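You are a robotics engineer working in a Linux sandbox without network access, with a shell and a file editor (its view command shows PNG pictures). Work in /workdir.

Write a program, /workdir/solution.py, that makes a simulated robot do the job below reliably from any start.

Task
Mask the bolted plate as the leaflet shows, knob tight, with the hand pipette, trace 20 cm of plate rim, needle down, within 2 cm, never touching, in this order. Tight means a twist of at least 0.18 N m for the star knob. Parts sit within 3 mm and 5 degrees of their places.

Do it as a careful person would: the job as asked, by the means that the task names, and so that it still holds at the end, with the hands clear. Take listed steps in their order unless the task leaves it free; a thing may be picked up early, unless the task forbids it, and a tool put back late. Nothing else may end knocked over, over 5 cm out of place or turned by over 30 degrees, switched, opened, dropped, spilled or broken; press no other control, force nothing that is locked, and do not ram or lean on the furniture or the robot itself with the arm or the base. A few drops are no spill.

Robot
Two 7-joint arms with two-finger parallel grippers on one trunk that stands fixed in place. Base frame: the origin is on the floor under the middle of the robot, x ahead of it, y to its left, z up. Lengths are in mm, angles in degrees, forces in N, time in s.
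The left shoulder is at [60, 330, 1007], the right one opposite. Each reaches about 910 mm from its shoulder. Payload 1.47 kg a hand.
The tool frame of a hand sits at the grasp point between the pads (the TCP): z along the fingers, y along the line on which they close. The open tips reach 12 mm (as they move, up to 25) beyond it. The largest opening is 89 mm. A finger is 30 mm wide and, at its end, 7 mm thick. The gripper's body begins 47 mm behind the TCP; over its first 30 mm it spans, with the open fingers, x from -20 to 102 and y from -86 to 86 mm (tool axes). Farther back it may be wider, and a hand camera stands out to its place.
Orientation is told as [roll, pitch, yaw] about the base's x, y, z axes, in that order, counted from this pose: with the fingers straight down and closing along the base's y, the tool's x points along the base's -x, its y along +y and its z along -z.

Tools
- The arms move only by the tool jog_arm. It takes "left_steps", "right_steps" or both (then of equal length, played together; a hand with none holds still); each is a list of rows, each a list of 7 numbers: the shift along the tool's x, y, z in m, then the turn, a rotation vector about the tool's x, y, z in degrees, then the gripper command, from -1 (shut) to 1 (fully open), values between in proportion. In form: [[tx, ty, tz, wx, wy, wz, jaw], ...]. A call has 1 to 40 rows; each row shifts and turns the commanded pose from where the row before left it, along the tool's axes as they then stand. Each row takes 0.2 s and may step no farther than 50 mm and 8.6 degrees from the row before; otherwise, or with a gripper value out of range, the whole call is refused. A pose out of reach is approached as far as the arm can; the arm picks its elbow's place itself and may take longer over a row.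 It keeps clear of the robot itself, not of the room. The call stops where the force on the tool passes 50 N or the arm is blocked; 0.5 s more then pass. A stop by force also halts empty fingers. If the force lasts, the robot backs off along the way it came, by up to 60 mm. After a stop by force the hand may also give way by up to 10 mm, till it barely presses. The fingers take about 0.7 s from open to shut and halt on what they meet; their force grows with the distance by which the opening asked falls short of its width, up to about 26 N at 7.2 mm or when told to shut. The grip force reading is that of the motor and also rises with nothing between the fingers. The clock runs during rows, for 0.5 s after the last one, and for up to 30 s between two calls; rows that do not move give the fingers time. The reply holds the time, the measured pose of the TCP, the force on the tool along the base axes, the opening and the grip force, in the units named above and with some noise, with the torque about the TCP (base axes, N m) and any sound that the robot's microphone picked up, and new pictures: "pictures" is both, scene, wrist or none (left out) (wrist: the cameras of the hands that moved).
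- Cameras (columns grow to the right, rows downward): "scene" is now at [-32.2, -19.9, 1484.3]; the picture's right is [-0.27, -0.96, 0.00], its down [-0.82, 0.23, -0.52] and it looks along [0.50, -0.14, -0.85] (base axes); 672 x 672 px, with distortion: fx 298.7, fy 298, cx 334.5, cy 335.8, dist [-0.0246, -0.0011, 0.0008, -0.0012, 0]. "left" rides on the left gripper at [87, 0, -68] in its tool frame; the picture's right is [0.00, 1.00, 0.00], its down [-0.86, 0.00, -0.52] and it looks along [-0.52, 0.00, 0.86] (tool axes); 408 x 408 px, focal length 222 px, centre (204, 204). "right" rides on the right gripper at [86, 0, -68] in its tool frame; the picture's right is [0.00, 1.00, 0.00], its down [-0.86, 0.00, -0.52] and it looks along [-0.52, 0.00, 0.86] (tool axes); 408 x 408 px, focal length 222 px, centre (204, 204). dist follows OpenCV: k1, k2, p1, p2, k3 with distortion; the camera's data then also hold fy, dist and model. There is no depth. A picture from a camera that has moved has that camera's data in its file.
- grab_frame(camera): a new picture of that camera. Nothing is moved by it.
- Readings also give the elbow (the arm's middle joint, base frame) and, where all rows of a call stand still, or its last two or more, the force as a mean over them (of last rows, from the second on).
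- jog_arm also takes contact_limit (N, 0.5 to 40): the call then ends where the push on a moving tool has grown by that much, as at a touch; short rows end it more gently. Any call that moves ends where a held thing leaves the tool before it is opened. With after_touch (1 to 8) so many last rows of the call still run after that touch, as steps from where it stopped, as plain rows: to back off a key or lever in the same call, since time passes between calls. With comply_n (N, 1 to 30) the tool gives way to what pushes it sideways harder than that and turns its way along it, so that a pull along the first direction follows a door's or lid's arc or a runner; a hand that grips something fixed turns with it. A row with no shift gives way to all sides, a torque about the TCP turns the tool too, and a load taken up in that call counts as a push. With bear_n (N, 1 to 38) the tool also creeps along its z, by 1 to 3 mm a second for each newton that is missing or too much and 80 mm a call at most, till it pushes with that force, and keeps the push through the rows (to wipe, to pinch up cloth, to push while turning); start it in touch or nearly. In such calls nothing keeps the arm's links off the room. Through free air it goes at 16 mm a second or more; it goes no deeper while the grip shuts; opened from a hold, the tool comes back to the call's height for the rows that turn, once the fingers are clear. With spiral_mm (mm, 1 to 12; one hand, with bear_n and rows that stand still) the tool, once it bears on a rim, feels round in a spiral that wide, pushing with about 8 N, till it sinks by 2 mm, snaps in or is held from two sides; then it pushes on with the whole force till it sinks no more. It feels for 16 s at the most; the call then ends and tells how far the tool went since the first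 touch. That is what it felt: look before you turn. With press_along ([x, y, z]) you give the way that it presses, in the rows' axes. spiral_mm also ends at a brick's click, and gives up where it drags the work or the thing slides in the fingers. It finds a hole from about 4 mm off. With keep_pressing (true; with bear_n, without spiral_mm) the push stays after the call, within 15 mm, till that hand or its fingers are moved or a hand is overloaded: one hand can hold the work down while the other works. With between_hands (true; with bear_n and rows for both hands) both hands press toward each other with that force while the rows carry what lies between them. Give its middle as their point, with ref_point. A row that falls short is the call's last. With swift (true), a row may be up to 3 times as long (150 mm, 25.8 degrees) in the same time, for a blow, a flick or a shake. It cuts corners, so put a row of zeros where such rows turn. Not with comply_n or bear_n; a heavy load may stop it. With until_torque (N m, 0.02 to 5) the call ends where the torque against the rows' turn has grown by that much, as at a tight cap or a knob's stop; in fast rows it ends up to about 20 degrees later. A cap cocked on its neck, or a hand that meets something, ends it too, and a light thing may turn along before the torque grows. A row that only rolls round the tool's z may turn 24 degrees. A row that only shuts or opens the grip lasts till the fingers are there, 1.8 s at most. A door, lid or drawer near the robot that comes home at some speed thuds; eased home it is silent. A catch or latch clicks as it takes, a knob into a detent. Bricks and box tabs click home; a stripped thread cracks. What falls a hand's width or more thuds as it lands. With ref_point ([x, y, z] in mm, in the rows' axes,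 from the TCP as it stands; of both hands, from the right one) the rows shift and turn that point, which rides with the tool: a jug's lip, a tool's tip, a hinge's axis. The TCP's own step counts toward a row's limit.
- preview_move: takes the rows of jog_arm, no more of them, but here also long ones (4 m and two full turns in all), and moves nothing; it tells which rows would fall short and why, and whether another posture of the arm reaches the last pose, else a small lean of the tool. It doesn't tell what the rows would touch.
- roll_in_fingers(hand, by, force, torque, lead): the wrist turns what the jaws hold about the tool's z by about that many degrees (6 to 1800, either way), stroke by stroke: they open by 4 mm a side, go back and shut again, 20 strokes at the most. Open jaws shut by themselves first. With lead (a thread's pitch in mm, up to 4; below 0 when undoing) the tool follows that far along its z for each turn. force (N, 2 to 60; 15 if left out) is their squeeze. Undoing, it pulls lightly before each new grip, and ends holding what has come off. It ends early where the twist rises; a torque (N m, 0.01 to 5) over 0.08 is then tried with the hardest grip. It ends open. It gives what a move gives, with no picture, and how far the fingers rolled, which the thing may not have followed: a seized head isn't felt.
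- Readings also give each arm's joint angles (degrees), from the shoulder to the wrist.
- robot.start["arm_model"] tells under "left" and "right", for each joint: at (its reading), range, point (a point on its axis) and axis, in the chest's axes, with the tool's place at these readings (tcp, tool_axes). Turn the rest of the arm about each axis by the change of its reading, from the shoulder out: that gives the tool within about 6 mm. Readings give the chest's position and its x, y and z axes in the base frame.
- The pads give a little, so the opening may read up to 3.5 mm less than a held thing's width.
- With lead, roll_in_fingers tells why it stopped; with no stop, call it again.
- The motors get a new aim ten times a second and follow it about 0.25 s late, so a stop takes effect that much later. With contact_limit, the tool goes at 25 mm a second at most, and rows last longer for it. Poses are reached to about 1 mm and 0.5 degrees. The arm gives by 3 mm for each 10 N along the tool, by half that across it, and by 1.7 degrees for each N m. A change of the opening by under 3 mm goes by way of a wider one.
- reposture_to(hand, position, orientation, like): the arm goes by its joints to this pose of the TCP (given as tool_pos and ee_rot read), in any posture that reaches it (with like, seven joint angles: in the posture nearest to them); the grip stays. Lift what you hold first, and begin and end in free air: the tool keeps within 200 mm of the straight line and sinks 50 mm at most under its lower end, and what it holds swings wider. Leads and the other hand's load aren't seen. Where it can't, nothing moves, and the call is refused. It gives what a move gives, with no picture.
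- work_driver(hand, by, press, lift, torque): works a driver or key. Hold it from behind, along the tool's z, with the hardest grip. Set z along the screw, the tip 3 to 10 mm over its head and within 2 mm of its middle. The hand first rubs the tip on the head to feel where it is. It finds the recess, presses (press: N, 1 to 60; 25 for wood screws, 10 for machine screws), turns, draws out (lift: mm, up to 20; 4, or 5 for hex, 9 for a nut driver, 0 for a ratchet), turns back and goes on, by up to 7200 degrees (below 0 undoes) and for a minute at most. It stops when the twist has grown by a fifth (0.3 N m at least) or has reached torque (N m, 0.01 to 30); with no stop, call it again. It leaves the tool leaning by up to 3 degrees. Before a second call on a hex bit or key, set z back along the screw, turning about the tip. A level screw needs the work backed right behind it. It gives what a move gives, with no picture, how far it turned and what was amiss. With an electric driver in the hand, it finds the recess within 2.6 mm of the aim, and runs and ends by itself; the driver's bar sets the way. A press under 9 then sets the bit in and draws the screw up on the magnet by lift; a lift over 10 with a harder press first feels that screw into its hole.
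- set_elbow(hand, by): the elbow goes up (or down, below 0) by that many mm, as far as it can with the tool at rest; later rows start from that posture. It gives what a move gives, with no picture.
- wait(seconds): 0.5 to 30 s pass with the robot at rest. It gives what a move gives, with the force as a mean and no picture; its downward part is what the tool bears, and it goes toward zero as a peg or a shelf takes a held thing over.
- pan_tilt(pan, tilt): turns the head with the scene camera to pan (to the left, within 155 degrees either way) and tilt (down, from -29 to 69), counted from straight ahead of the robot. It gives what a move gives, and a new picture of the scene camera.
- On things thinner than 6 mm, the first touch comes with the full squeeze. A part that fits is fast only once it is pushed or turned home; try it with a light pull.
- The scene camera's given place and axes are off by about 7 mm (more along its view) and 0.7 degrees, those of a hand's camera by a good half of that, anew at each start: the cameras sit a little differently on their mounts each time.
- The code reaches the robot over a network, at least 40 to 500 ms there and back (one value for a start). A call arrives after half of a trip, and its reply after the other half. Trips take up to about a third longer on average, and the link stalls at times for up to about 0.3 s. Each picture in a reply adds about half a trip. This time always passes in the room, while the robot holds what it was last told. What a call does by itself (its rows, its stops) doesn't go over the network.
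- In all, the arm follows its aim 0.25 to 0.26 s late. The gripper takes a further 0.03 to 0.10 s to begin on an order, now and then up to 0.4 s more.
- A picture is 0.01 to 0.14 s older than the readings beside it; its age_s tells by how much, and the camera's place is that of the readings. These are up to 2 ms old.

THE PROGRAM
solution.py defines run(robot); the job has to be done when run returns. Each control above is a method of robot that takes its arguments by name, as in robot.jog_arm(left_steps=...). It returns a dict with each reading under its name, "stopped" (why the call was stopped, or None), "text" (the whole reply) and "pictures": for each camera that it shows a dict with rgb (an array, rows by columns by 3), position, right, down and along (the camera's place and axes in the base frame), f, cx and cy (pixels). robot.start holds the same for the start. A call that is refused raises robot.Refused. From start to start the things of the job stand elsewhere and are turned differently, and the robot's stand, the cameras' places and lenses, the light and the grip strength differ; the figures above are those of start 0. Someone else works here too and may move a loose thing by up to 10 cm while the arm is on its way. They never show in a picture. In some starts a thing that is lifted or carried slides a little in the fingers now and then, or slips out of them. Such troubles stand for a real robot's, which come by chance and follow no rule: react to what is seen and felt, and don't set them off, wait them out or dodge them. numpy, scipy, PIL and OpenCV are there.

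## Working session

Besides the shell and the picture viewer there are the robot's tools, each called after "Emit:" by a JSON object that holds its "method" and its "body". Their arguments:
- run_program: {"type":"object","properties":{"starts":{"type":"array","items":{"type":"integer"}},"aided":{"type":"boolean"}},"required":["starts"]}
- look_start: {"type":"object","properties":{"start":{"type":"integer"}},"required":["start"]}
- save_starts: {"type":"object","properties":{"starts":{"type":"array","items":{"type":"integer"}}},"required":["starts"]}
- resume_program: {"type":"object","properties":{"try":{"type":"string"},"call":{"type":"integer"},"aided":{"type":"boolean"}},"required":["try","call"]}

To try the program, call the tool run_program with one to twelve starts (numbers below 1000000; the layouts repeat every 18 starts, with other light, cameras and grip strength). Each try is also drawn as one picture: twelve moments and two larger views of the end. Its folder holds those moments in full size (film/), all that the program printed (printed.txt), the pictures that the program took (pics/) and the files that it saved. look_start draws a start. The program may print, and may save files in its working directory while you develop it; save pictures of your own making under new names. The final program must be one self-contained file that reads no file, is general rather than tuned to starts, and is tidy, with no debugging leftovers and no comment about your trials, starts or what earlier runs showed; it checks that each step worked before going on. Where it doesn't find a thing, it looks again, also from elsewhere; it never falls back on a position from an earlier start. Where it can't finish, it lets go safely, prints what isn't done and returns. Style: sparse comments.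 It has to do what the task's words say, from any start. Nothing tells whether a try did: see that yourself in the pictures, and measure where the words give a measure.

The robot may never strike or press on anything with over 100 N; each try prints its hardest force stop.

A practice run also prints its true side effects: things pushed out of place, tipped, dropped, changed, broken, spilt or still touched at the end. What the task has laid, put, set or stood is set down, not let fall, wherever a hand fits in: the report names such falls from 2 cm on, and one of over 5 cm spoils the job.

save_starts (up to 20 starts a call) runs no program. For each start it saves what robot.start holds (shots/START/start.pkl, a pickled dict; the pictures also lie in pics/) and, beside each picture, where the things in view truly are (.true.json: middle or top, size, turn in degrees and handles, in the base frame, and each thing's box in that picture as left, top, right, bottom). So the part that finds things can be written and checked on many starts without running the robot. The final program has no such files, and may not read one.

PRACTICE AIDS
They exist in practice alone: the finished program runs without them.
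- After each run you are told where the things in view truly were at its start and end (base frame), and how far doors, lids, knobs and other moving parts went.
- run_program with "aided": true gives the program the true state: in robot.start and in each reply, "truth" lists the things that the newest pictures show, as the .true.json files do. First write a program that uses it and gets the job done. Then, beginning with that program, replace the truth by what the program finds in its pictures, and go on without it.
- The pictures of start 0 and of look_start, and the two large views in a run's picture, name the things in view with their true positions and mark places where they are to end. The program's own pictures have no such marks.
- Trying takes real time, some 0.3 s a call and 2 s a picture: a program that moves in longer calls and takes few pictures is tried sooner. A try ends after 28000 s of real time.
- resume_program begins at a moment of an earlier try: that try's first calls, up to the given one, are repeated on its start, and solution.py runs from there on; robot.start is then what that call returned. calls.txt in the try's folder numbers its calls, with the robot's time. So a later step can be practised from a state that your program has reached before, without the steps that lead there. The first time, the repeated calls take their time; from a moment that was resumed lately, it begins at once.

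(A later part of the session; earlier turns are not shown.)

View /workdir/dev/m0.png

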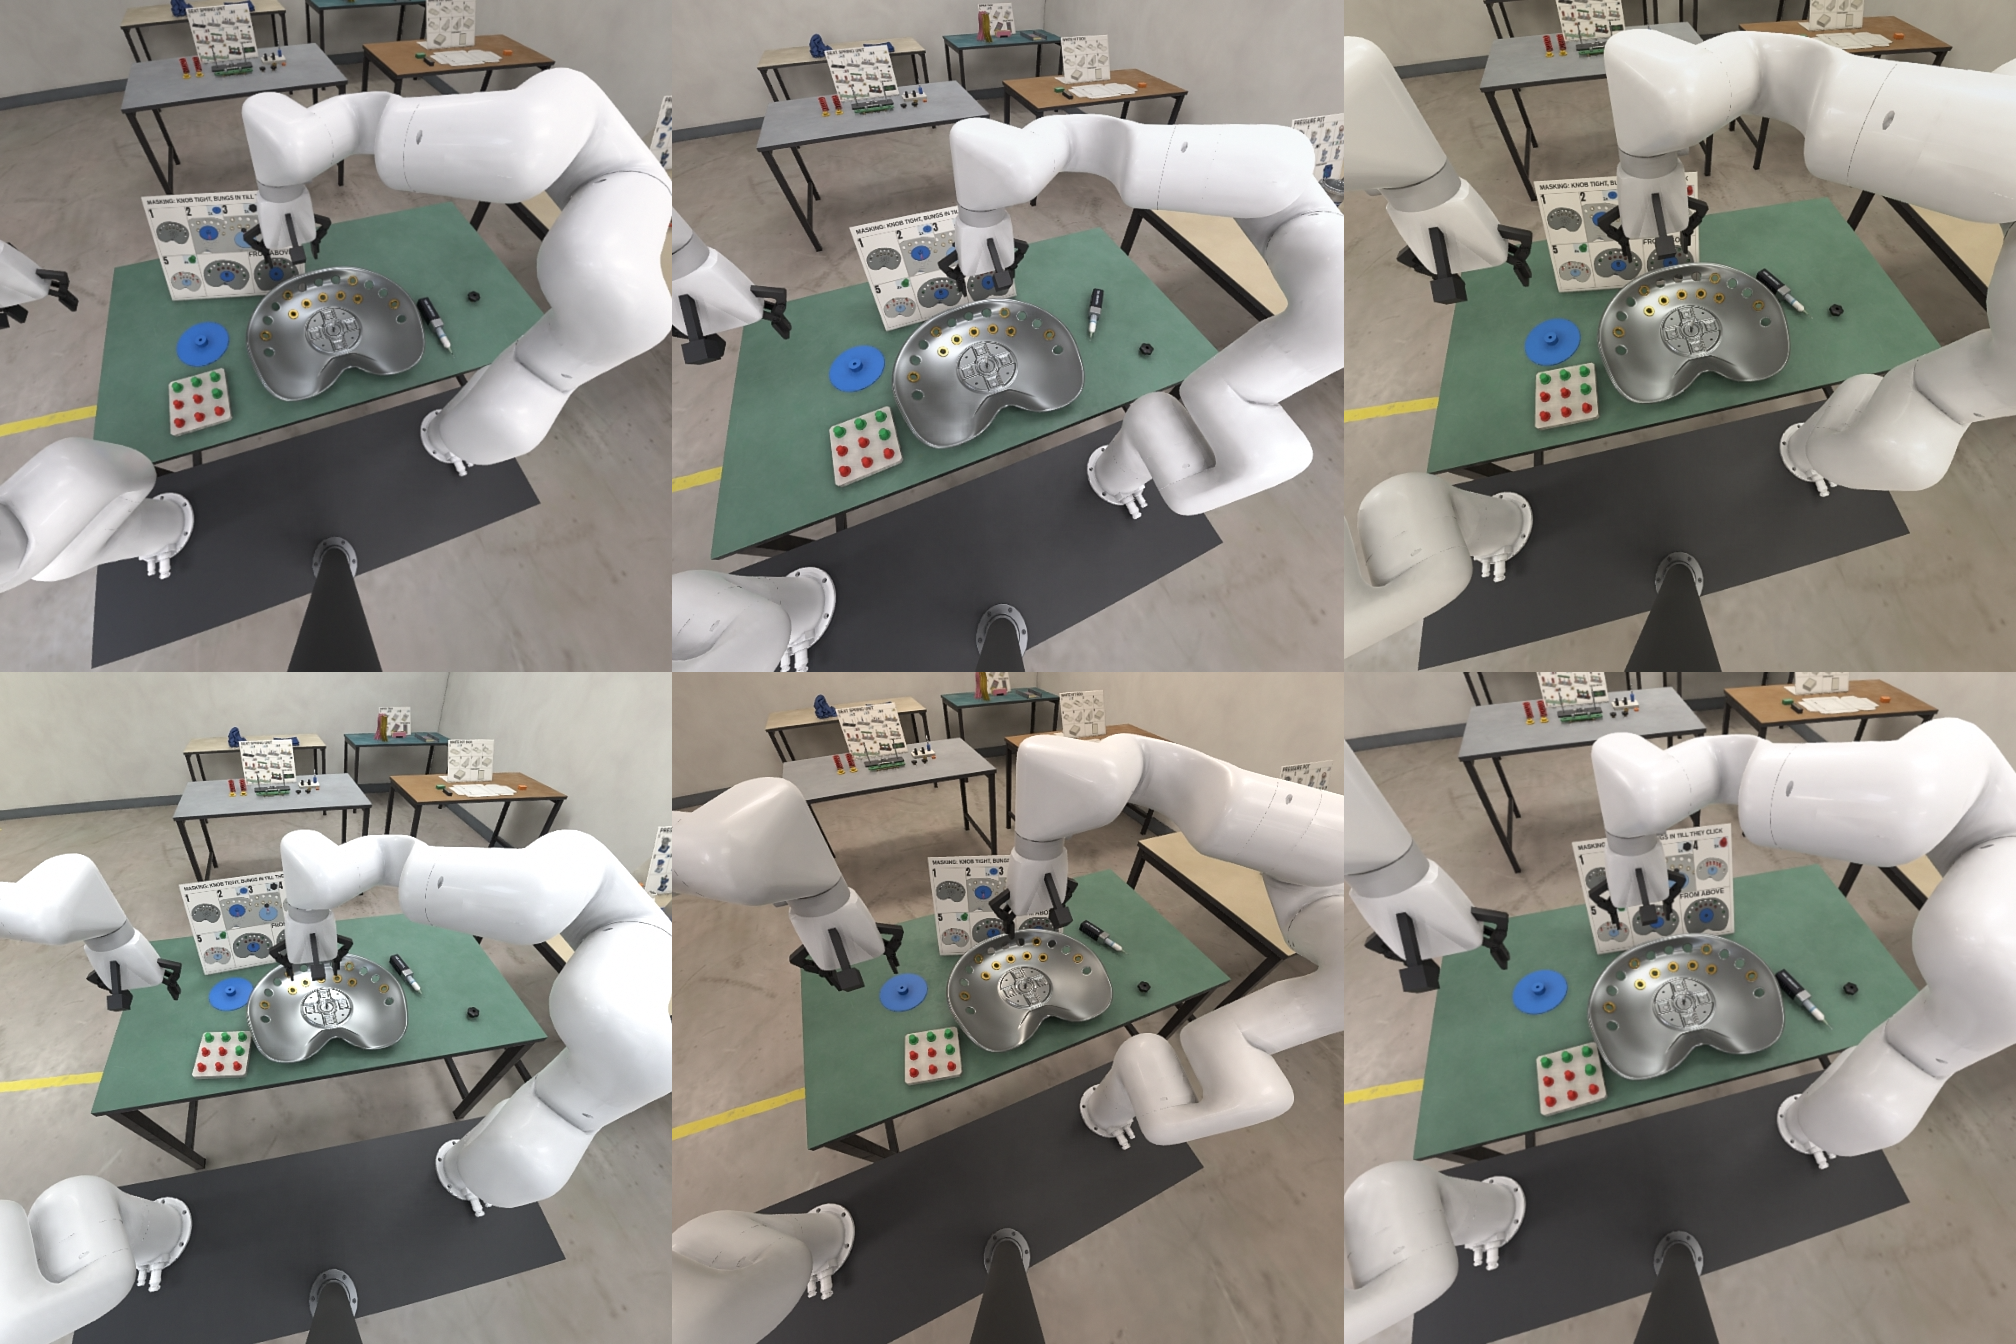

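View /workdir/dev/m1.png

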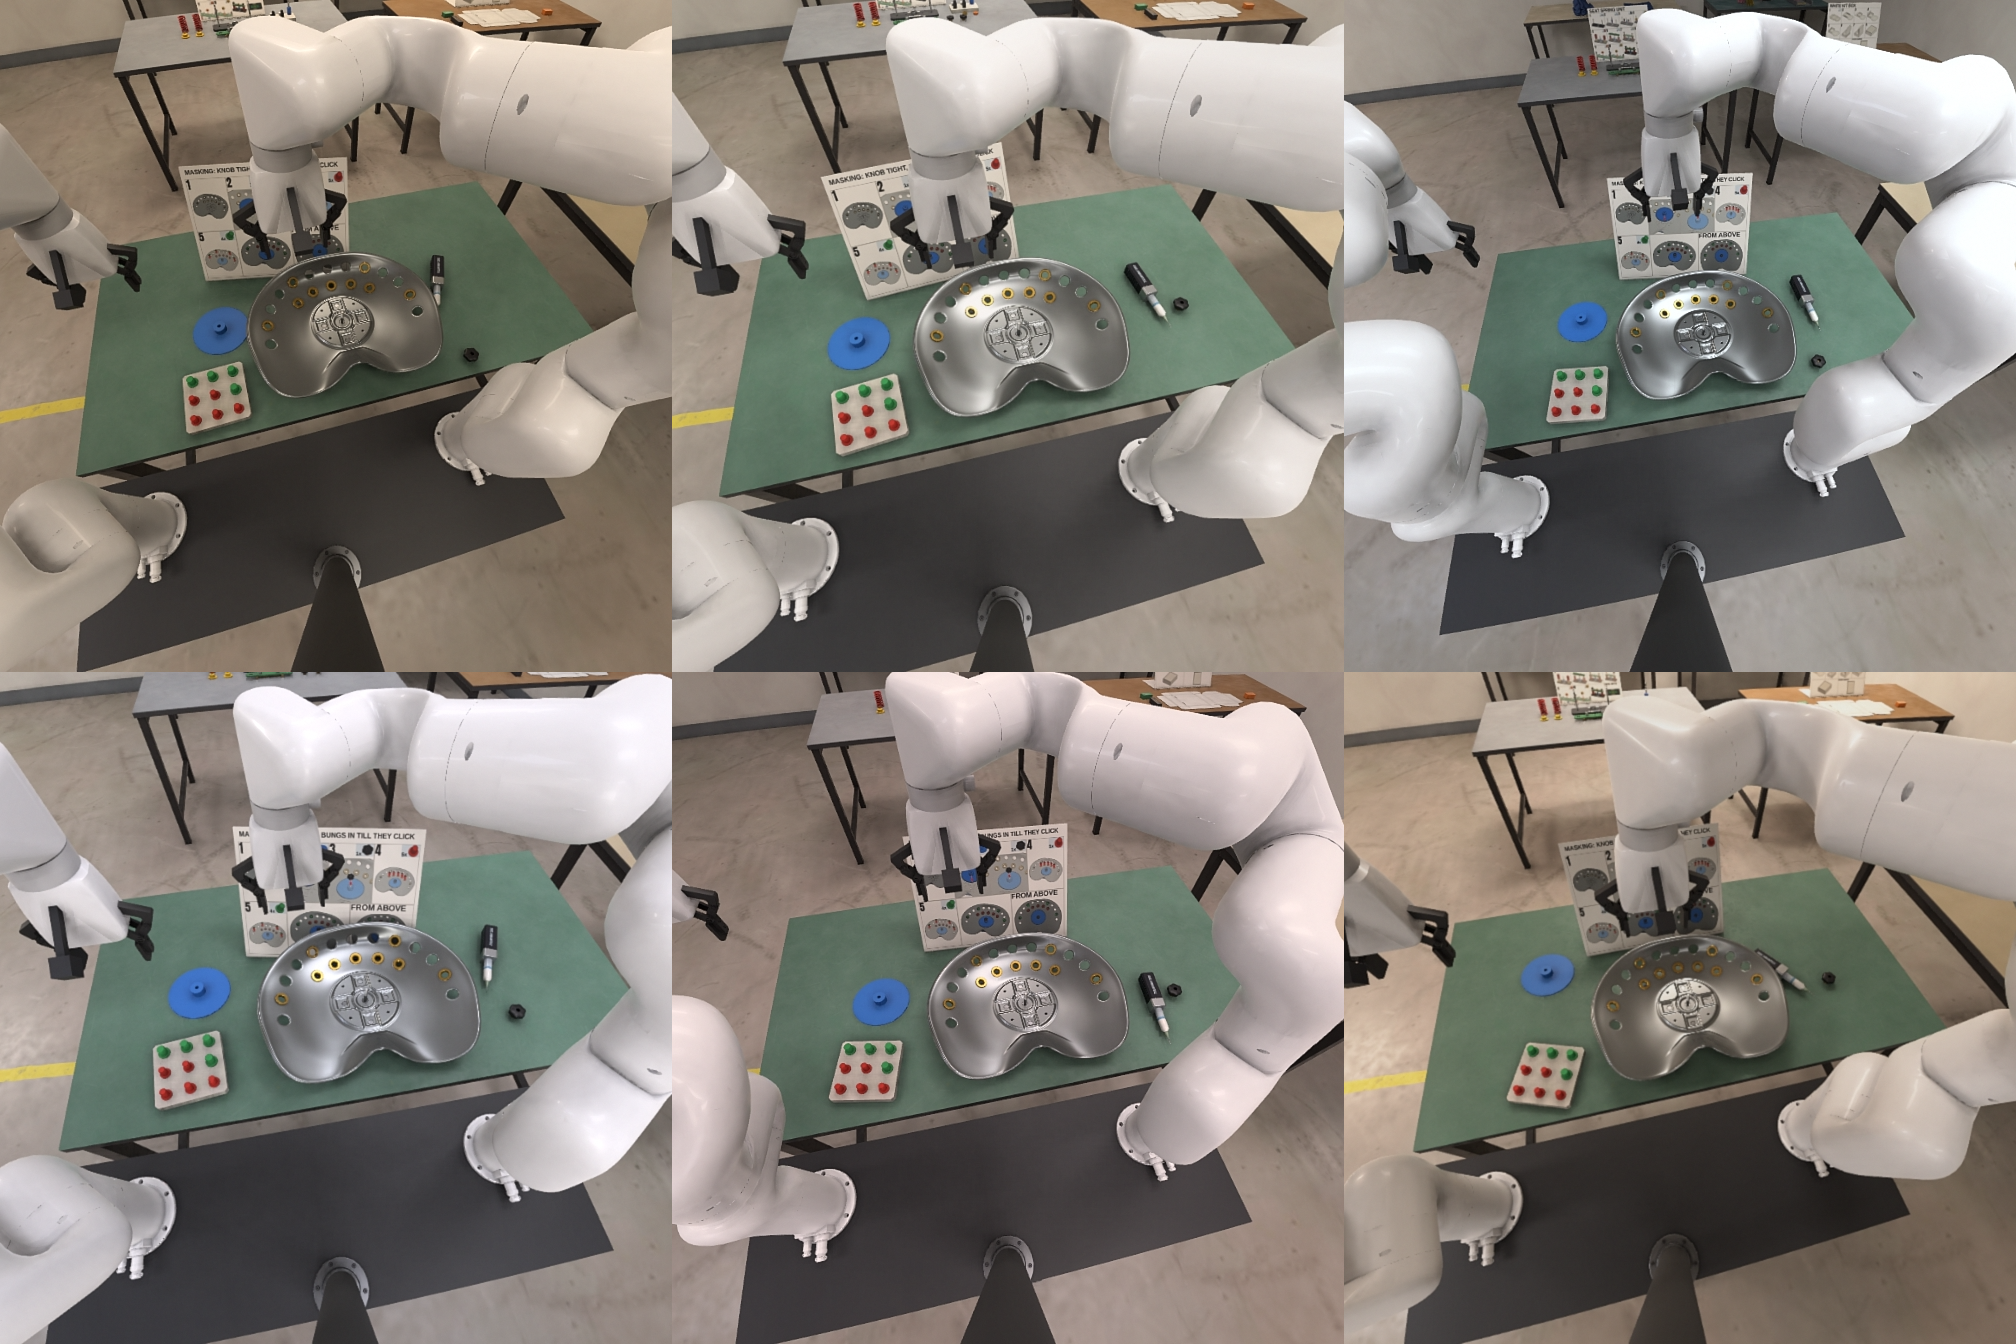

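View /workdir/dev/m2.png

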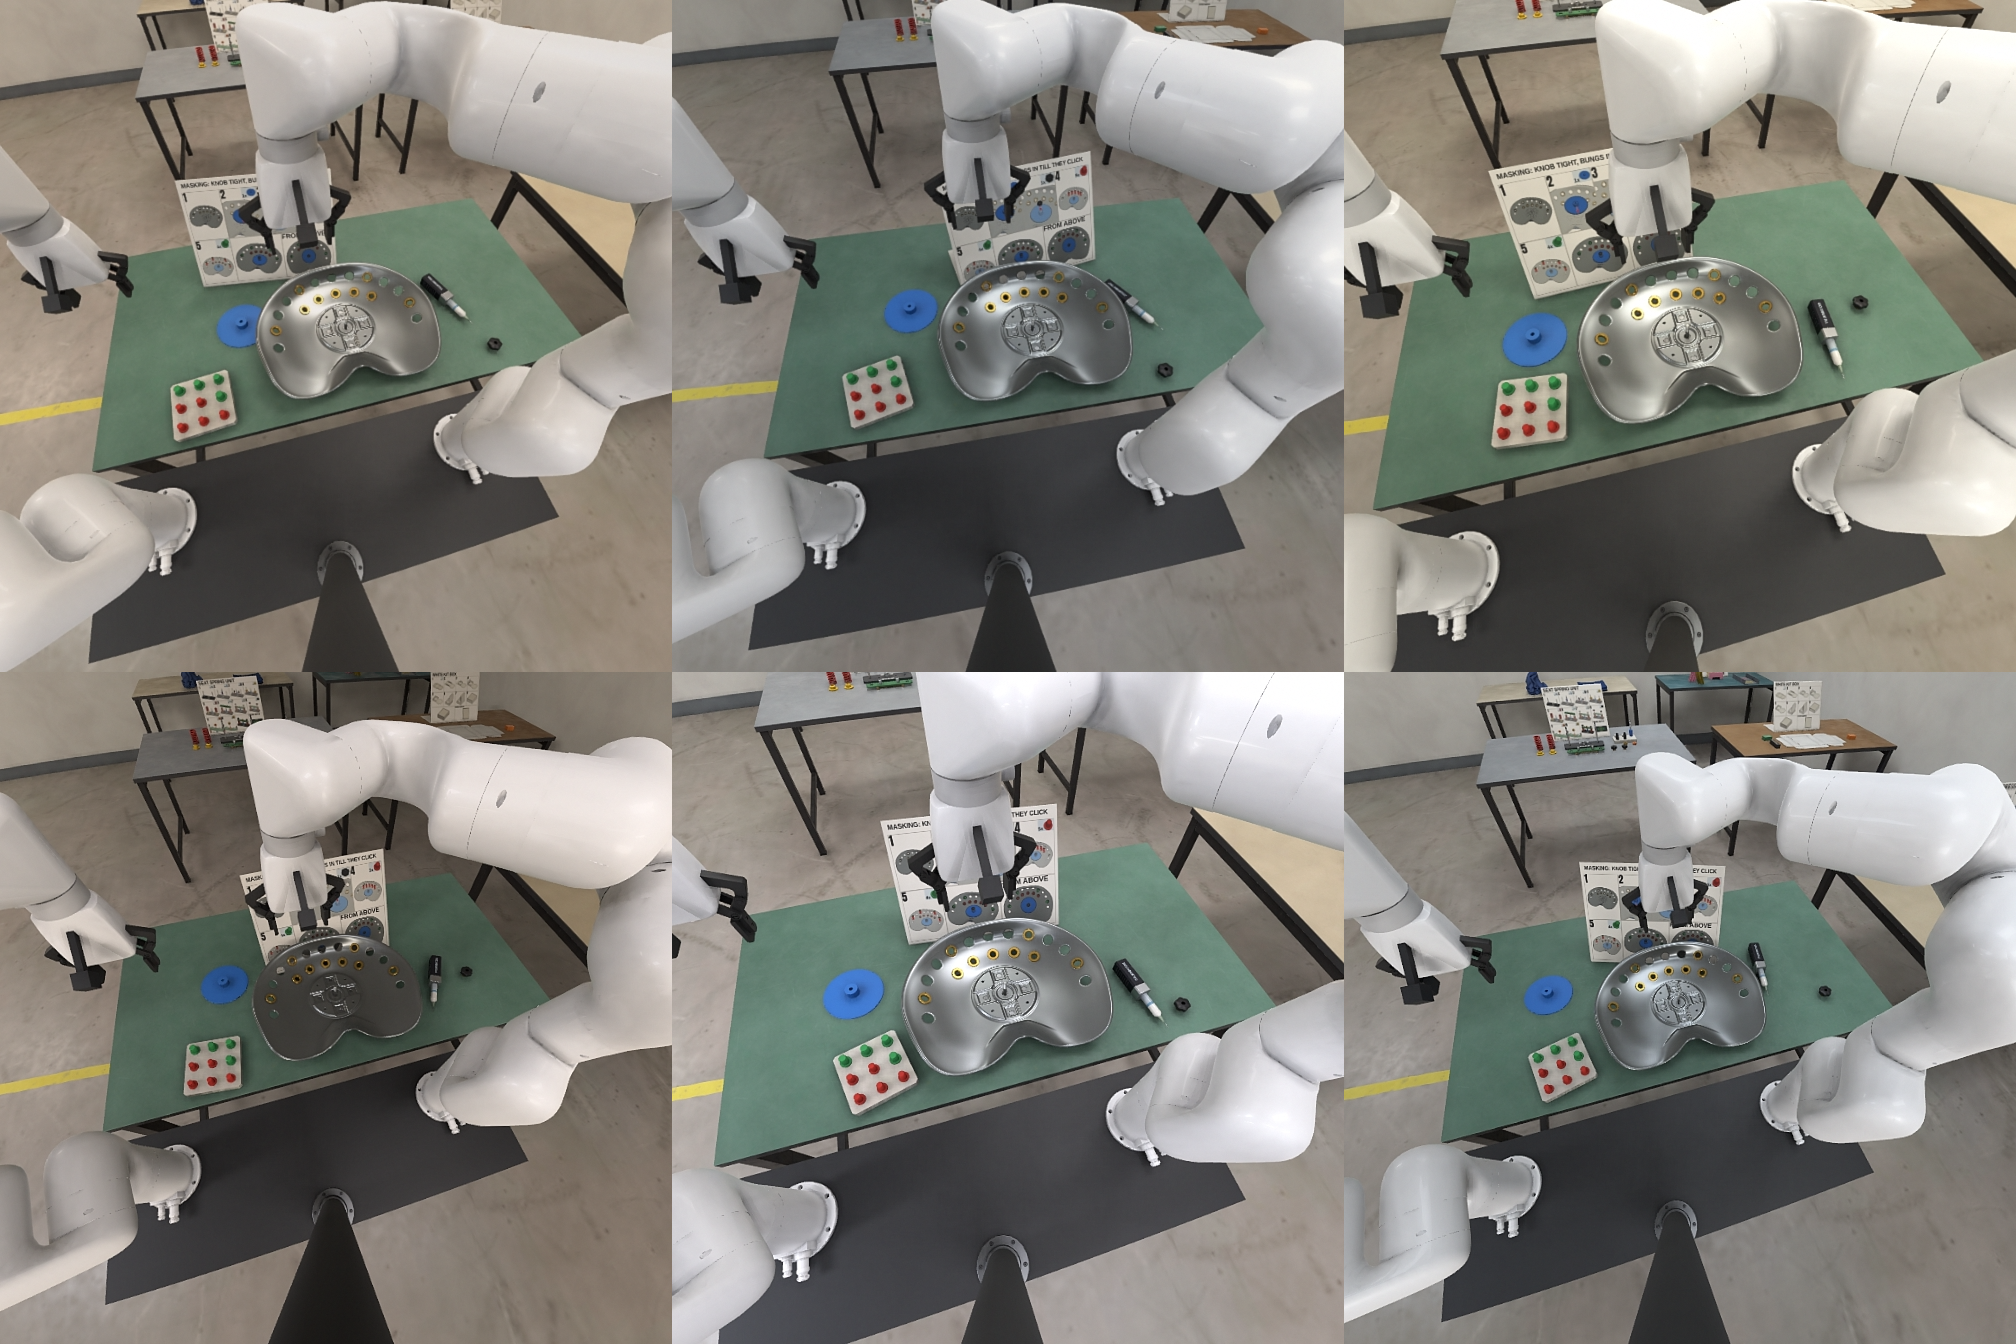

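```bash
cd /workdir; python3 -c "
import pickle,json
for s in range(18):
    d=pickle.load(open(f'shots/{s}/start.pkl','rb'))
    t=json.load(open(f'shots/{s}/pics/000_scene.true.json'))['things']
    print(s,'L',d['left_tool_pos'],d['left_ee_rot'],'R',d['right_tool_pos'],d['right_ee_rot'],d['chest position'],d['head pan, tilt'])
    for x in t:
        if x['name']!='masking bung': print('    ',x['name'],x['centre'],x['size'],x['yaw'],x['foot_top_z'])
    print('    bungs',[x['size'][0] for x in t if x['name']=='masking bung'])
"
```

```text
0 L [471.6, 425.3, 1021.5] [0.0, 0.0, 0.0] R [457.1, -72.2, 1034.0] [0.0, 0.0, 0.0] [0.1, 0.1, 1007.2] [-15.9, 58.5]
     masking disc [495.0, 219.0, 751.0] [148.0, 148.0, 22.0] -85.0 [740.0, 762.0]
     star knob [416.0, -610.0, 752.0] [33.0, 39.0, 23.0] -111.0 [740.0, 763.0]
     hand pipette [343.0, -444.0, 757.0] [34.0, 34.0, 205.0] -90.0 [740.0, 774.0]
     bolted seat plate [413.0, -150.0, 791.0] [477.0, 353.0, 103.0] -90.0 [740.0, 843.0]
     plug rack [319.0, 235.0, 748.0] [144.0, 144.0, 16.0] -89.0 [740.0, 756.0]
     leaflet [732.0, 76.0, 873.0] [420.0, 193.0, 265.0] -102.0 [740.0, 1005.0]
    bungs [23.0, 23.0, 23.0, 23.0, 23.0, 26.0, 26.0, 26.0, 26.0]
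1 L [400.1, 232.7, 1094.2] [0.0, 0.0, 0.0] R [431.5, -167.7, 1049.9] [0.0, -0.1, -0.1] [-0.0, -0.0, 1007.0] [-20.4, 52.9]
     masking disc [553.0, 181.0, 751.0] [148.0, 148.0, 22.0] -95.0 [740.0, 762.0]
     star knob [315.0, -593.0, 752.0] [33.0, 39.0, 23.0] -88.0 [740.0, 763.0]
     hand pipette [478.0, -518.0, 757.0] [34.0, 34.0, 205.0] -127.0 [740.0, 774.0]
     bolted seat plate [413.0, -150.0, 791.0] [477.0, 353.0, 103.0] -90.0 [740.0, 843.0]
     plug rack [324.0, 181.0, 748.0] [144.0, 144.0, 16.0] -87.0 [740.0, 756.0]
     leaflet [749.0, -123.0, 873.0] [420.0, 193.0, 265.0] -90.0 [740.0, 1005.0]
    bungs [23.0, 23.0, 23.0, 23.0, 23.0, 26.0, 26.0, 26.0, 26.0]
2 L [344.9, 185.3, 1125.5] [0.0, 0.0, 0.0] R [384.9, -72.7, 1098.6] [0.0, 0.0, -0.1] [-0.0, 0.1, 1006.9] [-12.8, 57.8]
     masking disc [482.0, 218.0, 751.0] [148.0, 148.0, 22.0] -90.0 [740.0, 762.0]
     star knob [396.0, -565.0, 752.0] [33.0, 39.0, 23.0] -96.0 [740.0, 763.0]
     hand pipette [479.0, -445.0, 757.0] [34.0, 34.0, 205.0] -67.0 [740.0, 774.0]
     bolted seat plate [413.0, -150.0, 791.0] [477.0, 353.0, 103.0] -90.0 [740.0, 843.0]
     plug rack [313.0, 185.0, 748.0] [144.0, 144.0, 16.0] -91.0 [740.0, 756.0]
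     leaflet [716.0, -26.0, 873.0] [420.0, 193.0, 265.0] -98.0 [740.0, 1005.0]
    bungs [23.0, 23.0, 23.0, 23.0, 23.0, 26.0, 26.0, 26.0, 26.0]
3 L [451.4, 286.4, 1031.9] [0.0, 0.0, 0.0] R [459.4, -56.6, 1034.8] [0.0, 0.0, 0.0] [-0.0, 0.0, 1007.0] [-10.7, 52.0]
     masking disc [702.0, 202.0, 751.0] [148.0, 148.0, 22.0] -93.0 [740.0, 762.0]
     star knob [471.0, -553.0, 752.0] [33.0, 39.0, 23.0] -120.0 [740.0, 763.0]
     hand pipette [658.0, -402.0, 757.0] [34.0, 34.0, 205.0] -78.0 [740.0, 774.0]
     bolted seat plate [563.0, -100.0, 791.0] [477.0, 353.0, 103.0] -90.0 [740.0, 843.0]
     plug rack [463.0, 215.0, 748.0] [144.0, 144.0, 16.0] -98.0 [740.0, 756.0]
    bungs [23.0, 23.0, 23.0, 23.0, 23.0, 26.0, 26.0, 26.0, 26.0]
4 L [386.5, 63.4, 1084.0] [-0.1, -0.1, 0.0] R [383.2, -259.2, 1087.4] [0.0, 0.0, 0.0] [-0.1, -0.1, 1007.1] [-22.4, 55.4]
     masking disc [615.0, 48.0, 751.0] [148.0, 148.0, 22.0] -74.0 [740.0, 762.0]
     star knob [330.0, -646.0, 752.0] [33.0, 39.0, 23.0] -99.0 [740.0, 763.0]
     hand pipette [555.0, -652.0, 757.0] [34.0, 34.0, 205.0] -72.0 [740.0, 774.0]
     bolted seat plate [462.0, -300.0, 791.0] [477.0, 353.0, 103.0] -90.0 [740.0, 843.0]
     plug rack [366.0, 19.0, 748.0] [144.0, 144.0, 16.0] -102.0 [740.0, 756.0]
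     leaflet [738.0, -329.0, 873.0] [420.0, 193.0, 265.0] -110.0 [740.0, 1005.0]
    bungs [23.0, 23.0, 23.0, 23.0, 23.0, 26.0, 26.0, 26.0, 26.0]
5 L [339.1, 196.1, 1122.8] [0.0, 0.0, 0.0] R [456.6, -75.2, 1044.6] [0.0, 0.0, 0.0] [0.2, -0.0, 1006.9] [-14.3, 58.1]
     masking disc [571.0, 217.0, 751.0] [148.0, 148.0, 22.0] -57.0 [740.0, 762.0]
     star knob [350.0, -603.0, 752.0] [33.0, 39.0, 23.0] -98.0 [740.0, 763.0]
     hand pipette [348.0, -462.0, 757.0] [34.0, 34.0, 205.0] -73.0 [740.0, 774.0]
     bolted seat plate [413.0, -150.0, 791.0] [477.0, 353.0, 103.0] -90.0 [740.0, 843.0]
     leaflet [746.0, -168.0, 873.0] [420.0, 193.0, 265.0] -93.0 [740.0, 1005.0]
     plug rack [295.0, 155.0, 748.0] [144.0, 144.0, 16.0] -88.0 [740.0, 756.0]
    bungs [23.0, 23.0, 23.0, 23.0, 23.0, 26.0, 26.0, 26.0, 26.0]
6 L [435.9, 286.5, 1025.5] [0.0, 0.0, 0.0] R [387.2, -57.6, 1091.3] [0.0, 0.0, 0.0] [0.0, 0.1, 1007.0] [-14.3, 59.0]
     masking disc [489.0, 162.0, 751.0] [148.0, 148.0, 22.0] -102.0 [740.0, 762.0]
     star knob [245.0, -436.0, 752.0] [33.0, 39.0, 23.0] -70.0 [740.0, 763.0]
     hand pipette [469.0, -443.0, 757.0] [34.0, 34.0, 205.0] -114.0 [740.0, 774.0]
     bolted seat plate [413.0, -150.0, 791.0] [477.0, 353.0, 103.0] -90.0 [740.0, 843.0]
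     plug rack [300.0, 187.0, 748.0] [144.0, 144.0, 16.0] -88.0 [740.0, 756.0]
     leaflet [725.0, -33.0, 873.0] [420.0, 193.0, 265.0] -100.0 [740.0, 1005.0]
    bungs [23.0, 23.0, 23.0, 23.0, 23.0, 26.0, 26.0, 26.0, 26.0]
7 L [396.9, 237.9, 1097.2] [0.0, 0.0, 0.0] R [389.5, -40.2, 1080.6] [0.0, 0.0, 0.0] [0.1, 0.3, 1007.0] [-12.9, 58.0]
     masking disc [493.0, 226.0, 751.0] [148.0, 148.0, 22.0] -77.0 [740.0, 762.0]
     star knob [416.0, -575.0, 752.0] [33.0, 39.0, 23.0] -106.0 [740.0, 763.0]
     hand pipette [459.0, -509.0, 757.0] [34.0, 34.0, 205.0] -85.0 [740.0, 774.0]
     bolted seat plate [413.0, -150.0, 791.0] [477.0, 353.0, 103.0] -90.0 [740.0, 843.0]
     plug rack [304.0, 204.0, 748.0] [144.0, 144.0, 16.0] -84.0 [740.0, 756.0]
     leaflet [735.0, 4.0, 873.0] [420.0, 193.0, 265.0] -84.0 [740.0, 1005.0]
    bungs [23.0, 23.0, 23.0, 23.0, 23.0, 26.0, 26.0, 26.0, 26.0]
8 L [499.1, 379.9, 1056.1] [0.0, 0.0, 0.0] R [494.9, -85.6, 1115.3] [0.0, 0.0, 0.0] [-0.1, -0.2, 1006.9] [-9.5, 57.8]
     masking disc [538.0, 194.0, 751.0] [148.0, 148.0, 22.0] -92.0 [740.0, 762.0]
     star knob [278.0, -440.0, 752.0] [33.0, 39.0, 23.0] -89.0 [740.0, 763.0]
     hand pipette [473.0, -489.0, 757.0] [34.0, 34.0, 205.0] -91.0 [740.0, 774.0]
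     bolted seat plate [413.0, -150.0, 791.0] [477.0, 353.0, 103.0] -90.0 [740.0, 843.0]
     leaflet [755.0, -148.0, 873.0] [420.0, 193.0, 265.0] -97.0 [740.0, 1005.0]
     plug rack [300.0, 201.0, 748.0] [144.0, 144.0, 16.0] -96.0 [740.0, 756.0]
    bungs [23.0, 23.0, 23.0, 23.0, 23.0, 26.0, 26.0, 26.0, 26.0]
9 L [384.3, 257.9, 1057.8] [0.0, 0.0, 0.0] R [462.1, -19.5, 1045.5] [0.0, 0.0, 0.0] [-0.0, 0.0, 1007.1] [-9.5, 57.9]
     masking disc [525.0, 232.0, 751.0] [148.0, 148.0, 22.0] -61.0 [740.0, 762.0]
     star knob [331.0, -487.0, 752.0] [33.0, 39.0, 23.0] -68.0 [740.0, 763.0]
     hand pipette [487.0, -480.0, 757.0] [34.0, 34.0, 205.0] -114.0 [740.0, 774.0]
     bolted seat plate [413.0, -150.0, 791.0] [477.0, 353.0, 103.0] -90.0 [740.0, 843.0]
     leaflet [664.0, -111.0, 873.0] [420.0, 193.0, 265.0] -102.0 [740.0, 1005.0]
     plug rack [324.0, 247.0, 748.0] [144.0, 144.0, 16.0] -84.0 [740.0, 756.0]
    bungs [23.0, 23.0, 23.0, 23.0, 23.0, 26.0, 26.0, 26.0, 26.0]
10 L [472.9, 431.7, 1080.2] [0.0, 0.0, 0.0] R [462.5, -18.4, 1106.4] [0.0, 0.0, 0.0] [0.2, -0.0, 1007.1] [-12.0, 57.9]
     masking disc [516.0, 213.0, 751.0] [148.0, 148.0, 22.0] -100.0 [740.0, 762.0]
     star knob [383.0, -547.0, 752.0] [33.0, 39.0, 23.0] -103.0 [740.0, 763.0]
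     hand pipette [340.0, -478.0, 757.0] [34.0, 34.0, 205.0] -97.0 [740.0, 774.0]
     bolted seat plate [413.0, -150.0, 791.0] [477.0, 353.0, 103.0] -90.0 [740.0, 843.0]
     leaflet [746.0, -127.0, 873.0] [420.0, 193.0, 265.0] -94.0 [740.0, 1005.0]
     plug rack [322.0, 244.0, 748.0] [144.0, 144.0, 16.0] -101.0 [740.0, 756.0]
    bungs [23.0, 23.0, 23.0, 23.0, 23.0, 26.0, 26.0, 26.0, 26.0]
11 L [364.5, 285.3, 1115.3] [0.0, 0.0, 0.0] R [383.8, -78.4, 1095.3] [0.0, 0.0, 0.0] [0.0, 0.0, 1007.1] [-12.7, 57.9]
     masking disc [617.0, 208.0, 751.0] [148.0, 148.0, 22.0] -90.0 [740.0, 762.0]
     star knob [420.0, -554.0, 752.0] [33.0, 39.0, 23.0] -65.0 [740.0, 763.0]
     hand pipette [461.0, -434.0, 757.0] [34.0, 34.0, 205.0] -57.0 [740.0, 774.0]
     bolted seat plate [413.0, -150.0, 791.0] [477.0, 353.0, 103.0] -90.0 [740.0, 843.0]
     plug rack [311.0, 211.0, 748.0] [144.0, 144.0, 16.0] -109.0 [740.0, 756.0]
    bungs [23.0, 23.0, 23.0, 23.0, 23.0, 26.0, 26.0, 26.0, 26.0]
12 L [439.9, 329.3, 1032.9] [0.0, 0.0, 0.0] R [387.8, -54.1, 1118.7] [0.0, 0.0, 0.0] [0.2, 0.1, 1007.0] [-14.1, 59.2]
     masking disc [512.0, 129.0, 751.0] [148.0, 148.0, 22.0] -91.0 [740.0, 762.0]
     star knob [270.0, -530.0, 752.0] [33.0, 39.0, 23.0] -84.0 [740.0, 763.0]
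     hand pipette [440.0, -471.0, 757.0] [34.0, 34.0, 205.0] -72.0 [740.0, 774.0]
     bolted seat plate [413.0, -150.0, 791.0] [477.0, 353.0, 103.0] -90.0 [740.0, 843.0]
     plug rack [296.0, 244.0, 748.0] [144.0, 144.0, 16.0] -85.0 [740.0, 756.0]
    bungs [23.0, 23.0, 23.0, 23.0, 23.0, 26.0, 26.0, 26.0, 26.0]
13 L [393.0, 302.9, 1070.6] [0.0, 0.0, 0.0] R [460.7, -44.2, 1103.0] [0.0, 0.0, 0.0] [-0.1, 0.1, 1007.1] [-10.0, 58.5]
     masking disc [548.0, 166.0, 751.0] [148.0, 148.0, 22.0] -116.0 [740.0, 762.0]
     star knob [249.0, -452.0, 752.0] [33.0, 39.0, 23.0] -54.0 [740.0, 763.0]
     hand pipette [448.0, -443.0, 757.0] [34.0, 34.0, 205.0] -59.0 [740.0, 774.0]
     bolted seat plate [413.0, -150.0, 791.0] [477.0, 353.0, 103.0] -90.0 [740.0, 843.0]
     plug rack [316.0, 248.0, 748.0] [144.0, 144.0, 16.0] -76.0 [740.0, 756.0]
     leaflet [705.0, -176.0, 873.0] [420.0, 193.0, 265.0] -80.0 [740.0, 1005.0]
    bungs [23.0, 23.0, 23.0, 23.0, 23.0, 26.0, 26.0, 26.0, 26.0]
14 L [394.0, 243.0, 1065.3] [0.0, -0.1, 0.0] R [382.1, -85.8, 1087.0] [0.0, 0.0, 0.0] [0.0, -0.1, 1007.0] [-13.8, 57.5]
     masking disc [507.0, 192.0, 751.0] [148.0, 148.0, 22.0] -85.0 [740.0, 762.0]
     star knob [418.0, -589.0, 752.0] [33.0, 39.0, 23.0] -117.0 [740.0, 763.0]
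     hand pipette [339.0, -466.0, 757.0] [34.0, 34.0, 205.0] -97.0 [740.0, 774.0]
     bolted seat plate [413.0, -150.0, 791.0] [477.0, 353.0, 103.0] -90.0 [740.0, 843.0]
     plug rack [327.0, 202.0, 748.0] [144.0, 144.0, 16.0] -95.0 [740.0, 756.0]
     leaflet [737.0, -13.0, 873.0] [420.0, 193.0, 265.0] -86.0 [740.0, 1005.0]
    bungs [23.0, 23.0, 23.0, 23.0, 23.0, 26.0, 26.0, 26.0, 26.0]
15 L [382.6, 260.4, 1072.7] [0.0, 0.0, 0.0] R [385.3, -69.9, 1100.6] [0.0, 0.0, 0.0] [0.0, -0.1, 1007.0] [-16.2, 59.5]
     masking disc [564.0, 171.0, 751.0] [148.0, 148.0, 22.0] -118.0 [740.0, 762.0]
     star knob [394.0, -583.0, 752.0] [33.0, 39.0, 23.0] -64.0 [740.0, 763.0]
     hand pipette [378.0, -461.0, 757.0] [34.0, 34.0, 205.0] -118.0 [740.0, 774.0]
     bolted seat plate [413.0, -150.0, 791.0] [477.0, 353.0, 103.0] -90.0 [740.0, 843.0]
     plug rack [297.0, 220.0, 748.0] [144.0, 144.0, 16.0] -95.0 [740.0, 756.0]
     leaflet [661.0, -175.0, 873.0] [420.0, 193.0, 265.0] -88.0 [740.0, 1005.0]
    bungs [23.0, 23.0, 23.0, 23.0, 23.0, 26.0, 26.0, 26.0, 26.0]
16 L [378.8, 266.2, 1131.1] [0.0, 0.0, 0.0] R [379.8, -95.1, 1114.7] [0.0, 0.0, 0.0] [0.0, 0.2, 1007.0] [-16.0, 58.8]
     masking disc [533.0, 208.0, 751.0] [148.0, 148.0, 22.0] -113.0 [740.0, 762.0]
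     star knob [274.0, -556.0, 752.0] [33.0, 39.0, 23.0] -96.0 [740.0, 763.0]
     hand pipette [328.0, -476.0, 757.0] [34.0, 34.0, 205.0] -82.0 [740.0, 774.0]
     bolted seat plate [413.0, -150.0, 791.0] [477.0, 353.0, 103.0] -90.0 [740.0, 843.0]
     plug rack [309.0, 172.0, 748.0] [144.0, 144.0, 16.0] -75.0 [740.0, 756.0]
    bungs [23.0, 23.0, 23.0, 23.0, 23.0, 26.0, 26.0, 26.0, 26.0]
17 L [376.7, 269.0, 1077.1] [0.0, 0.0, 0.0] R [444.4, -129.0, 1060.3] [0.0, 0.0, 0.0] [0.2, 0.0, 1007.1] [-16.4, 57.9]
     masking disc [566.0, 227.0, 751.0] [148.0, 148.0, 22.0] -107.0 [740.0, 762.0]
     star knob [341.0, -606.0, 752.0] [33.0, 39.0, 23.0] -126.0 [740.0, 763.0]
     hand pipette [476.0, -444.0, 757.0] [34.0, 34.0, 205.0] -101.0 [740.0, 774.0]
     bolted seat plate [413.0, -150.0, 791.0] [477.0, 353.0, 103.0] -90.0 [740.0, 843.0]
     leaflet [693.0, -146.0, 873.0] [420.0, 193.0, 265.0] -108.0 [740.0, 1005.0]
     plug rack [314.0, 200.0, 748.0] [144.0, 144.0, 16.0] -76.0 [740.0, 756.0]
    bungs [23.0, 23.0, 23.0, 23.0, 23.0, 26.0, 26.0, 26.0, 26.0]
```

```bash
cd /workdir; cat > dev/base.py <<'EOF'
import numpy as np, cv2, pickle, json
from scipy.spatial.transform import Rotation as Rot
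R0 = np.diag([-1.0, 1.0, -1.0])
def rot(rpy): return Rot.from_euler('xyz', rpy, degrees=True).as_matrix() @ R0
def rpy(R): return Rot.from_matrix(R @ R0).as_euler('xyz', degrees=True)
class B:
    def __init__(s, robot):
        s.r = robot; s.st = dict(robot.start); s.jaw = {'left': 1.0, 'right': 1.0}; s.n = 0
        for h in s.jaw:
            if s.st[h+'_grasp_force'] > 3: s.jaw[h] = -1.0
    def upd(s, o):
        s.st.update(o); s.last = o; return o
    def pos(s, h): return np.array(s.st[h+'_tool_pos'], float)
    def R(s, h): return rot(s.st[h+'_ee_rot'])
    def rows(s, h, p, R=None, jaw=None, step=40., astep=8.):
        p0, R0_ = s.pos(h), s.R(h)
        R = R0_ if R is None else R
        jaw = s.jaw[h] if jaw is None else jaw
        rv = Rot.from_matrix(R0_.T @ R).as_rotvec()
        d = np.asarray(p, float) - p0
        n = int(max(1, np.ceil(np.linalg.norm(d)/step), np.ceil(np.degrees(np.linalg.norm(rv))/astep)))
        out = []
        for i in range(n):
            Ri = R0_ @ Rot.from_rotvec(rv*i/n).as_matrix()
            out.append([float(v) for v in [*(Ri.T @ d/n/1000), *np.degrees(rv/n), jaw]])
        return out
    def go(s, h, p, R=None, jaw=None, step=40., astep=8., still=0, **kw):
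        rows = s.rows(h, p, R, jaw, step, astep)
        if jaw is not None: s.jaw[h] = jaw
        rows += [[0,0,0,0,0,0,s.jaw[h]]]*still
        while rows:
            o = s.upd(s.r.jog_arm(**{h+'_steps': rows[:40]}, **kw)); rows = rows[40:]
            if o['stopped']: print('STOPPED', o['stopped']); break
        print(h, 'go', np.round(p,1), None if R is None else rpy(R).round(1), '->', s.st[h+'_tool_pos'], s.st[h+'_ee_rot'], 'F', s.st[h+'_force'], 'gap', s.st[h+'_finger_gap'], 'q', s.st[h+'_joint angles'], 't', s.st['time_s'])
        return o
    def grip(s, h, jaw):
        s.jaw[h] = jaw
        o = s.upd(s.r.jog_arm(**{h+'_steps': [[0,0,0,0,0,0,jaw]]}))
        print(h, 'grip', jaw, 'gap', s.st[h+'_finger_gap'], 'gf', s.st[h+'_grasp_force'], s.st[h+'_force'])
        return o
    def pic(s, c, name=None):
        o = s.r.grab_frame(camera=c); p = o['pictures'][c]
        name = name or f'{s.n:02d}_{c}'; s.n += 1
        pickle.dump(dict(pic=p, truth=o.get('truth'), st={k:v for k,v in s.st.items() if k not in ('pictures',)}), open(f'v_{name}.pkl', 'wb'))
        return p
    def campose(s, cam, look, yaw):
        # tool pose that puts the hand camera at cam, looking at look; yaw gives the way the picture's down points when looking straight down
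        a = np.asarray(look, float) - cam; a /= np.linalg.norm(a)
        r = np.array([-np.sin(np.radians(yaw)), np.cos(np.radians(yaw)), 0]); r -= a*(r@a); r /= np.linalg.norm(r)
        Rc = np.column_stack([r, np.cross(a, r), a])
        Ct = np.column_stack([[0,1,0],[-.856,0,-.517],[-.517,0,.856]])
        R = Rot.from_matrix(Rc @ Ct.T).as_matrix()
        return np.asarray(cam, float) - R @ np.array([87,0,-68.]), R
EOF
cat > dev/e1.py <<'EOF'
def run(robot):
    b = B(robot)
    print([a for a in dir(robot) if not a.startswith('_')])
    o = b.go('right', [400,-400,1080])
    print(o['text']); print(o.keys())
    o = b.upd(robot.pan_tilt(pan=5, tilt=40)); print(o['text'])
    c = np.array([732,76,873.]); ya = -12
    n = np.array([-np.cos(np.radians(ya))*.89, -np.sin(np.radians(ya))*.89, .45])
    side = np.array([-np.sin(np.radians(ya)), np.cos(np.radians(ya)), 0])
    up = np.cross(side, n); up *= np.sign(up[2])
    c = c + n*20
    p, R = b.campose(c + n*330, c, ya)
    b.go('left', p, R); b.pic('left')
    for u in (70,-50):
        for sd in (130, 0,-130):
            t = c + side*sd + up*u
            p, R = b.campose(t + n*160+up*(30), t, ya)
            b.go('left', p, R); b.pic('left')
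EOF
cat dev/base.py dev/e1.py > solution.py
```

```text
(no output)
```

Emit:
{"method": "run_program", "body": {"starts": [0], "aided": true}}

```text
start 0: the program ran to its end; ended at 26 s after 16 calls; force stops 0; side effects: none; picture: runs/002_start0/film.png
truly, at the start (base frame, mm): masking disc middle [495.0, 219.0, 751.0], turned -85.0 degrees; star knob middle [416.0, -610.0, 752.0], turned -111.0 degrees; masking bung middle [270.0, 282.0, 762.0], turned -89.0 degrees; masking bung middle [271.0, 234.0, 762.0], turned -89.0 degrees; masking bung middle [272.0, 186.0, 762.0], turned -89.0 degrees; masking bung middle [318.0, 283.0, 762.0], turned -89.0 degrees; masking bung middle [319.0, 235.0, 762.0], turned -89.0 degrees; masking bung middle [320.0, 187.0, 762.0], turned -89.0 degrees; masking bung middle [366.0, 285.0, 762.0], turned -89.0 degrees; masking bung middle [367.0, 237.0, 762.0], turned -89.0 degrees; masking bung middle [368.0, 189.0, 762.0], turned -89.0 degrees; hand pipette middle [343.0, -444.0, 757.0], turned -90.0 degrees; bolted seat plate middle [413.0, -150.0, 791.0], turned -90.0 degrees; plug rack middle [319.0, 235.0, 748.0], turned -89.0 degrees; leaflet middle [732.0, 76.0, 873.0], turned -102.0 degrees
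truly, at the end (base frame, mm): masking disc middle [495.0, 219.0, 751.0], turned -85.0 degrees; star knob middle [416.0, -610.0, 752.0], turned -111.0 degrees; masking bung middle [270.0, 282.0, 762.0], turned -89.0 degrees; masking bung middle [271.0, 234.0, 762.0], turned -89.0 degrees; masking bung middle [272.0, 186.0, 762.0], turned -89.0 degrees; masking bung middle [318.0, 283.0, 762.0], turned -89.0 degrees; masking bung middle [319.0, 235.0, 762.0], turned -89.0 degrees; masking bung middle [320.0, 187.0, 762.0], turned -89.0 degrees; masking bung middle [366.0, 285.0, 762.0], turned -89.0 degrees; masking bung middle [367.0, 237.0, 762.0], turned -89.0 degrees; masking bung middle [368.0, 189.0, 762.0], turned -89.0 degrees; hand pipette middle [343.0, -444.0, 757.0], turned -90.0 degrees; bolted seat plate middle [413.0, -150.0, 791.0], turned -90.0 degrees; leaflet middle [732.0, 76.0, 873.0], turned -102.0 degrees
 1007.2]
chest axes: [[1.0, 0.0, 0.0], [0.0, 1.0, -0.0001], [0.0, 0.0001, 1.0]]
head pan, tilt: [-15.9, 58.5]
dict_keys(['stopped', 'text', 'time_s', 'left_tool_pos', 'left_ee_rot', 'left_force', 'left_torque', 'left_finger_gap', 'left_grasp_force', 'left_joint angles', 'left_elbow', 'right_tool_pos', 'right_ee_rot', 'right_force', 'right_torque', 'right_finger_gap', 'right_grasp_force', 'right_joint angles', 'right_elbow', "right joints allow a turn about the tool's z of", 'chest position', 'chest axes', 'head pan, tilt', 'truth', 'pictures'])
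time_s: 4.3
left_tool_pos: [471.6, 425.3, 1021.5]
left_ee_rot: [0.0, 0.0, 0.0]
left_force: [-0.2, -0.2, 0.2]
left_torque: [-0.01, -0.01, 0.0]
left_finger_gap: 89.0
left_grasp_force: 0.1
left_joint angles: [-38.1, -11.7, 22.9, 119.4, 4.8, 71.5, 162.9]
left_elbow: [64.9, 305.5, 1305.8]
right_tool_pos: [400.5, -399.2, 1078.8]
right_ee_rot: [0.0, 0.0, 0.0]
right_force: [0.4, 0.2, -0.3]
right_torque: [-0.02, 0.01, 0.01]
right_finger_gap: 88.9
right_grasp_force: 0.1
right_joint angles: [31.0, -31.3, -31.7, 122.5, -15.9, 85.1, -175.3]
right_elbow: [-25.3, -411.3, 1282.4]
chest position: [0.1, 0.1, 1007.2]
chest axes: [[1.0, 0.0, 0.0], [0.0, 1.0, 0.0], [0.0, 0.0, 1.0]]
head pan, tilt: [5.0, 40.1]
left go [ 534.7  117.9 1019. ] [  0. -32. -12.] -> [533.1, 118.4, 1019.6] [-0.1, -31.9, -12.0] F [0.8, 0.2, -0.1] gap 89.0 q [-40.4, -25.4, 62.6, 131.6, 29.8, 31.3, 172.5] t 7.1
left go [ 749.9  205.1 1011.5] [  0.  -21.4 -12. ] -> [750.5, 203.0, 1012.2] [0.3, -21.6, -12.1] F [0.4, 0.0, 0.8] gap 89.0 q [-131.3, -44.0, 119.0, 74.4, 46.3, 62.4, 155.9] t 10.6
left go [ 722.8   77.9 1011.5] [  0.  -21.4 -12. ] -> [724.1, 80.3, 1011.7] [0.0, -21.3, -11.9] F [-0.9, 0.2, 0.4] gap 89.0 q [-121.6, -46.9, 118.0, 70.8, 44.4, 63.5, 168.6] t 13.7
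left go [ 695.8  -49.2 1011.5] [  0.  -21.4 -12. ] -> [696.5, -43.9, 1012.2] [-0.3, -21.5, -12.0] F [0.2, -0.5, 0.2] gap 89.0 q [-116.5, -76.2, 74.3, 54.1, 89.7, 89.2, 175.4] t 17.0
left go [697.  216.3 904.7] [  0.  -21.4 -12. ] -> [697.4, 215.4, 904.4] [0.1, -21.5, -12.2] F [-0.2, 0.1, -0.5] gap 89.0 q [-112.8, -83.0, 80.4, 97.5, 96.4, 82.8, 136.5] t 20.9
left go [670.   89.2 904.7] [  0.  -21.4 -12. ] -> [670.1, 89.2, 904.4] [0.1, -21.5, -11.9] F [1.6, 0.9, 0.3] gap 89.0 q [-101.8, -85.5, 79.0, 94.8, 94.9, 81.6, 150.7] t 23.2
left go [643.  -38.  904.7] [  0.  -21.4 -12. ] -> [643.0, -38.0, 904.6] [0.2, -21.5, -11.9] F [0.0, 0.3, -0.5] gap 89.0 q [-97.1, -87.0, 78.1, 83.8, 93.0, 81.1, 166.8] t 25.5
```

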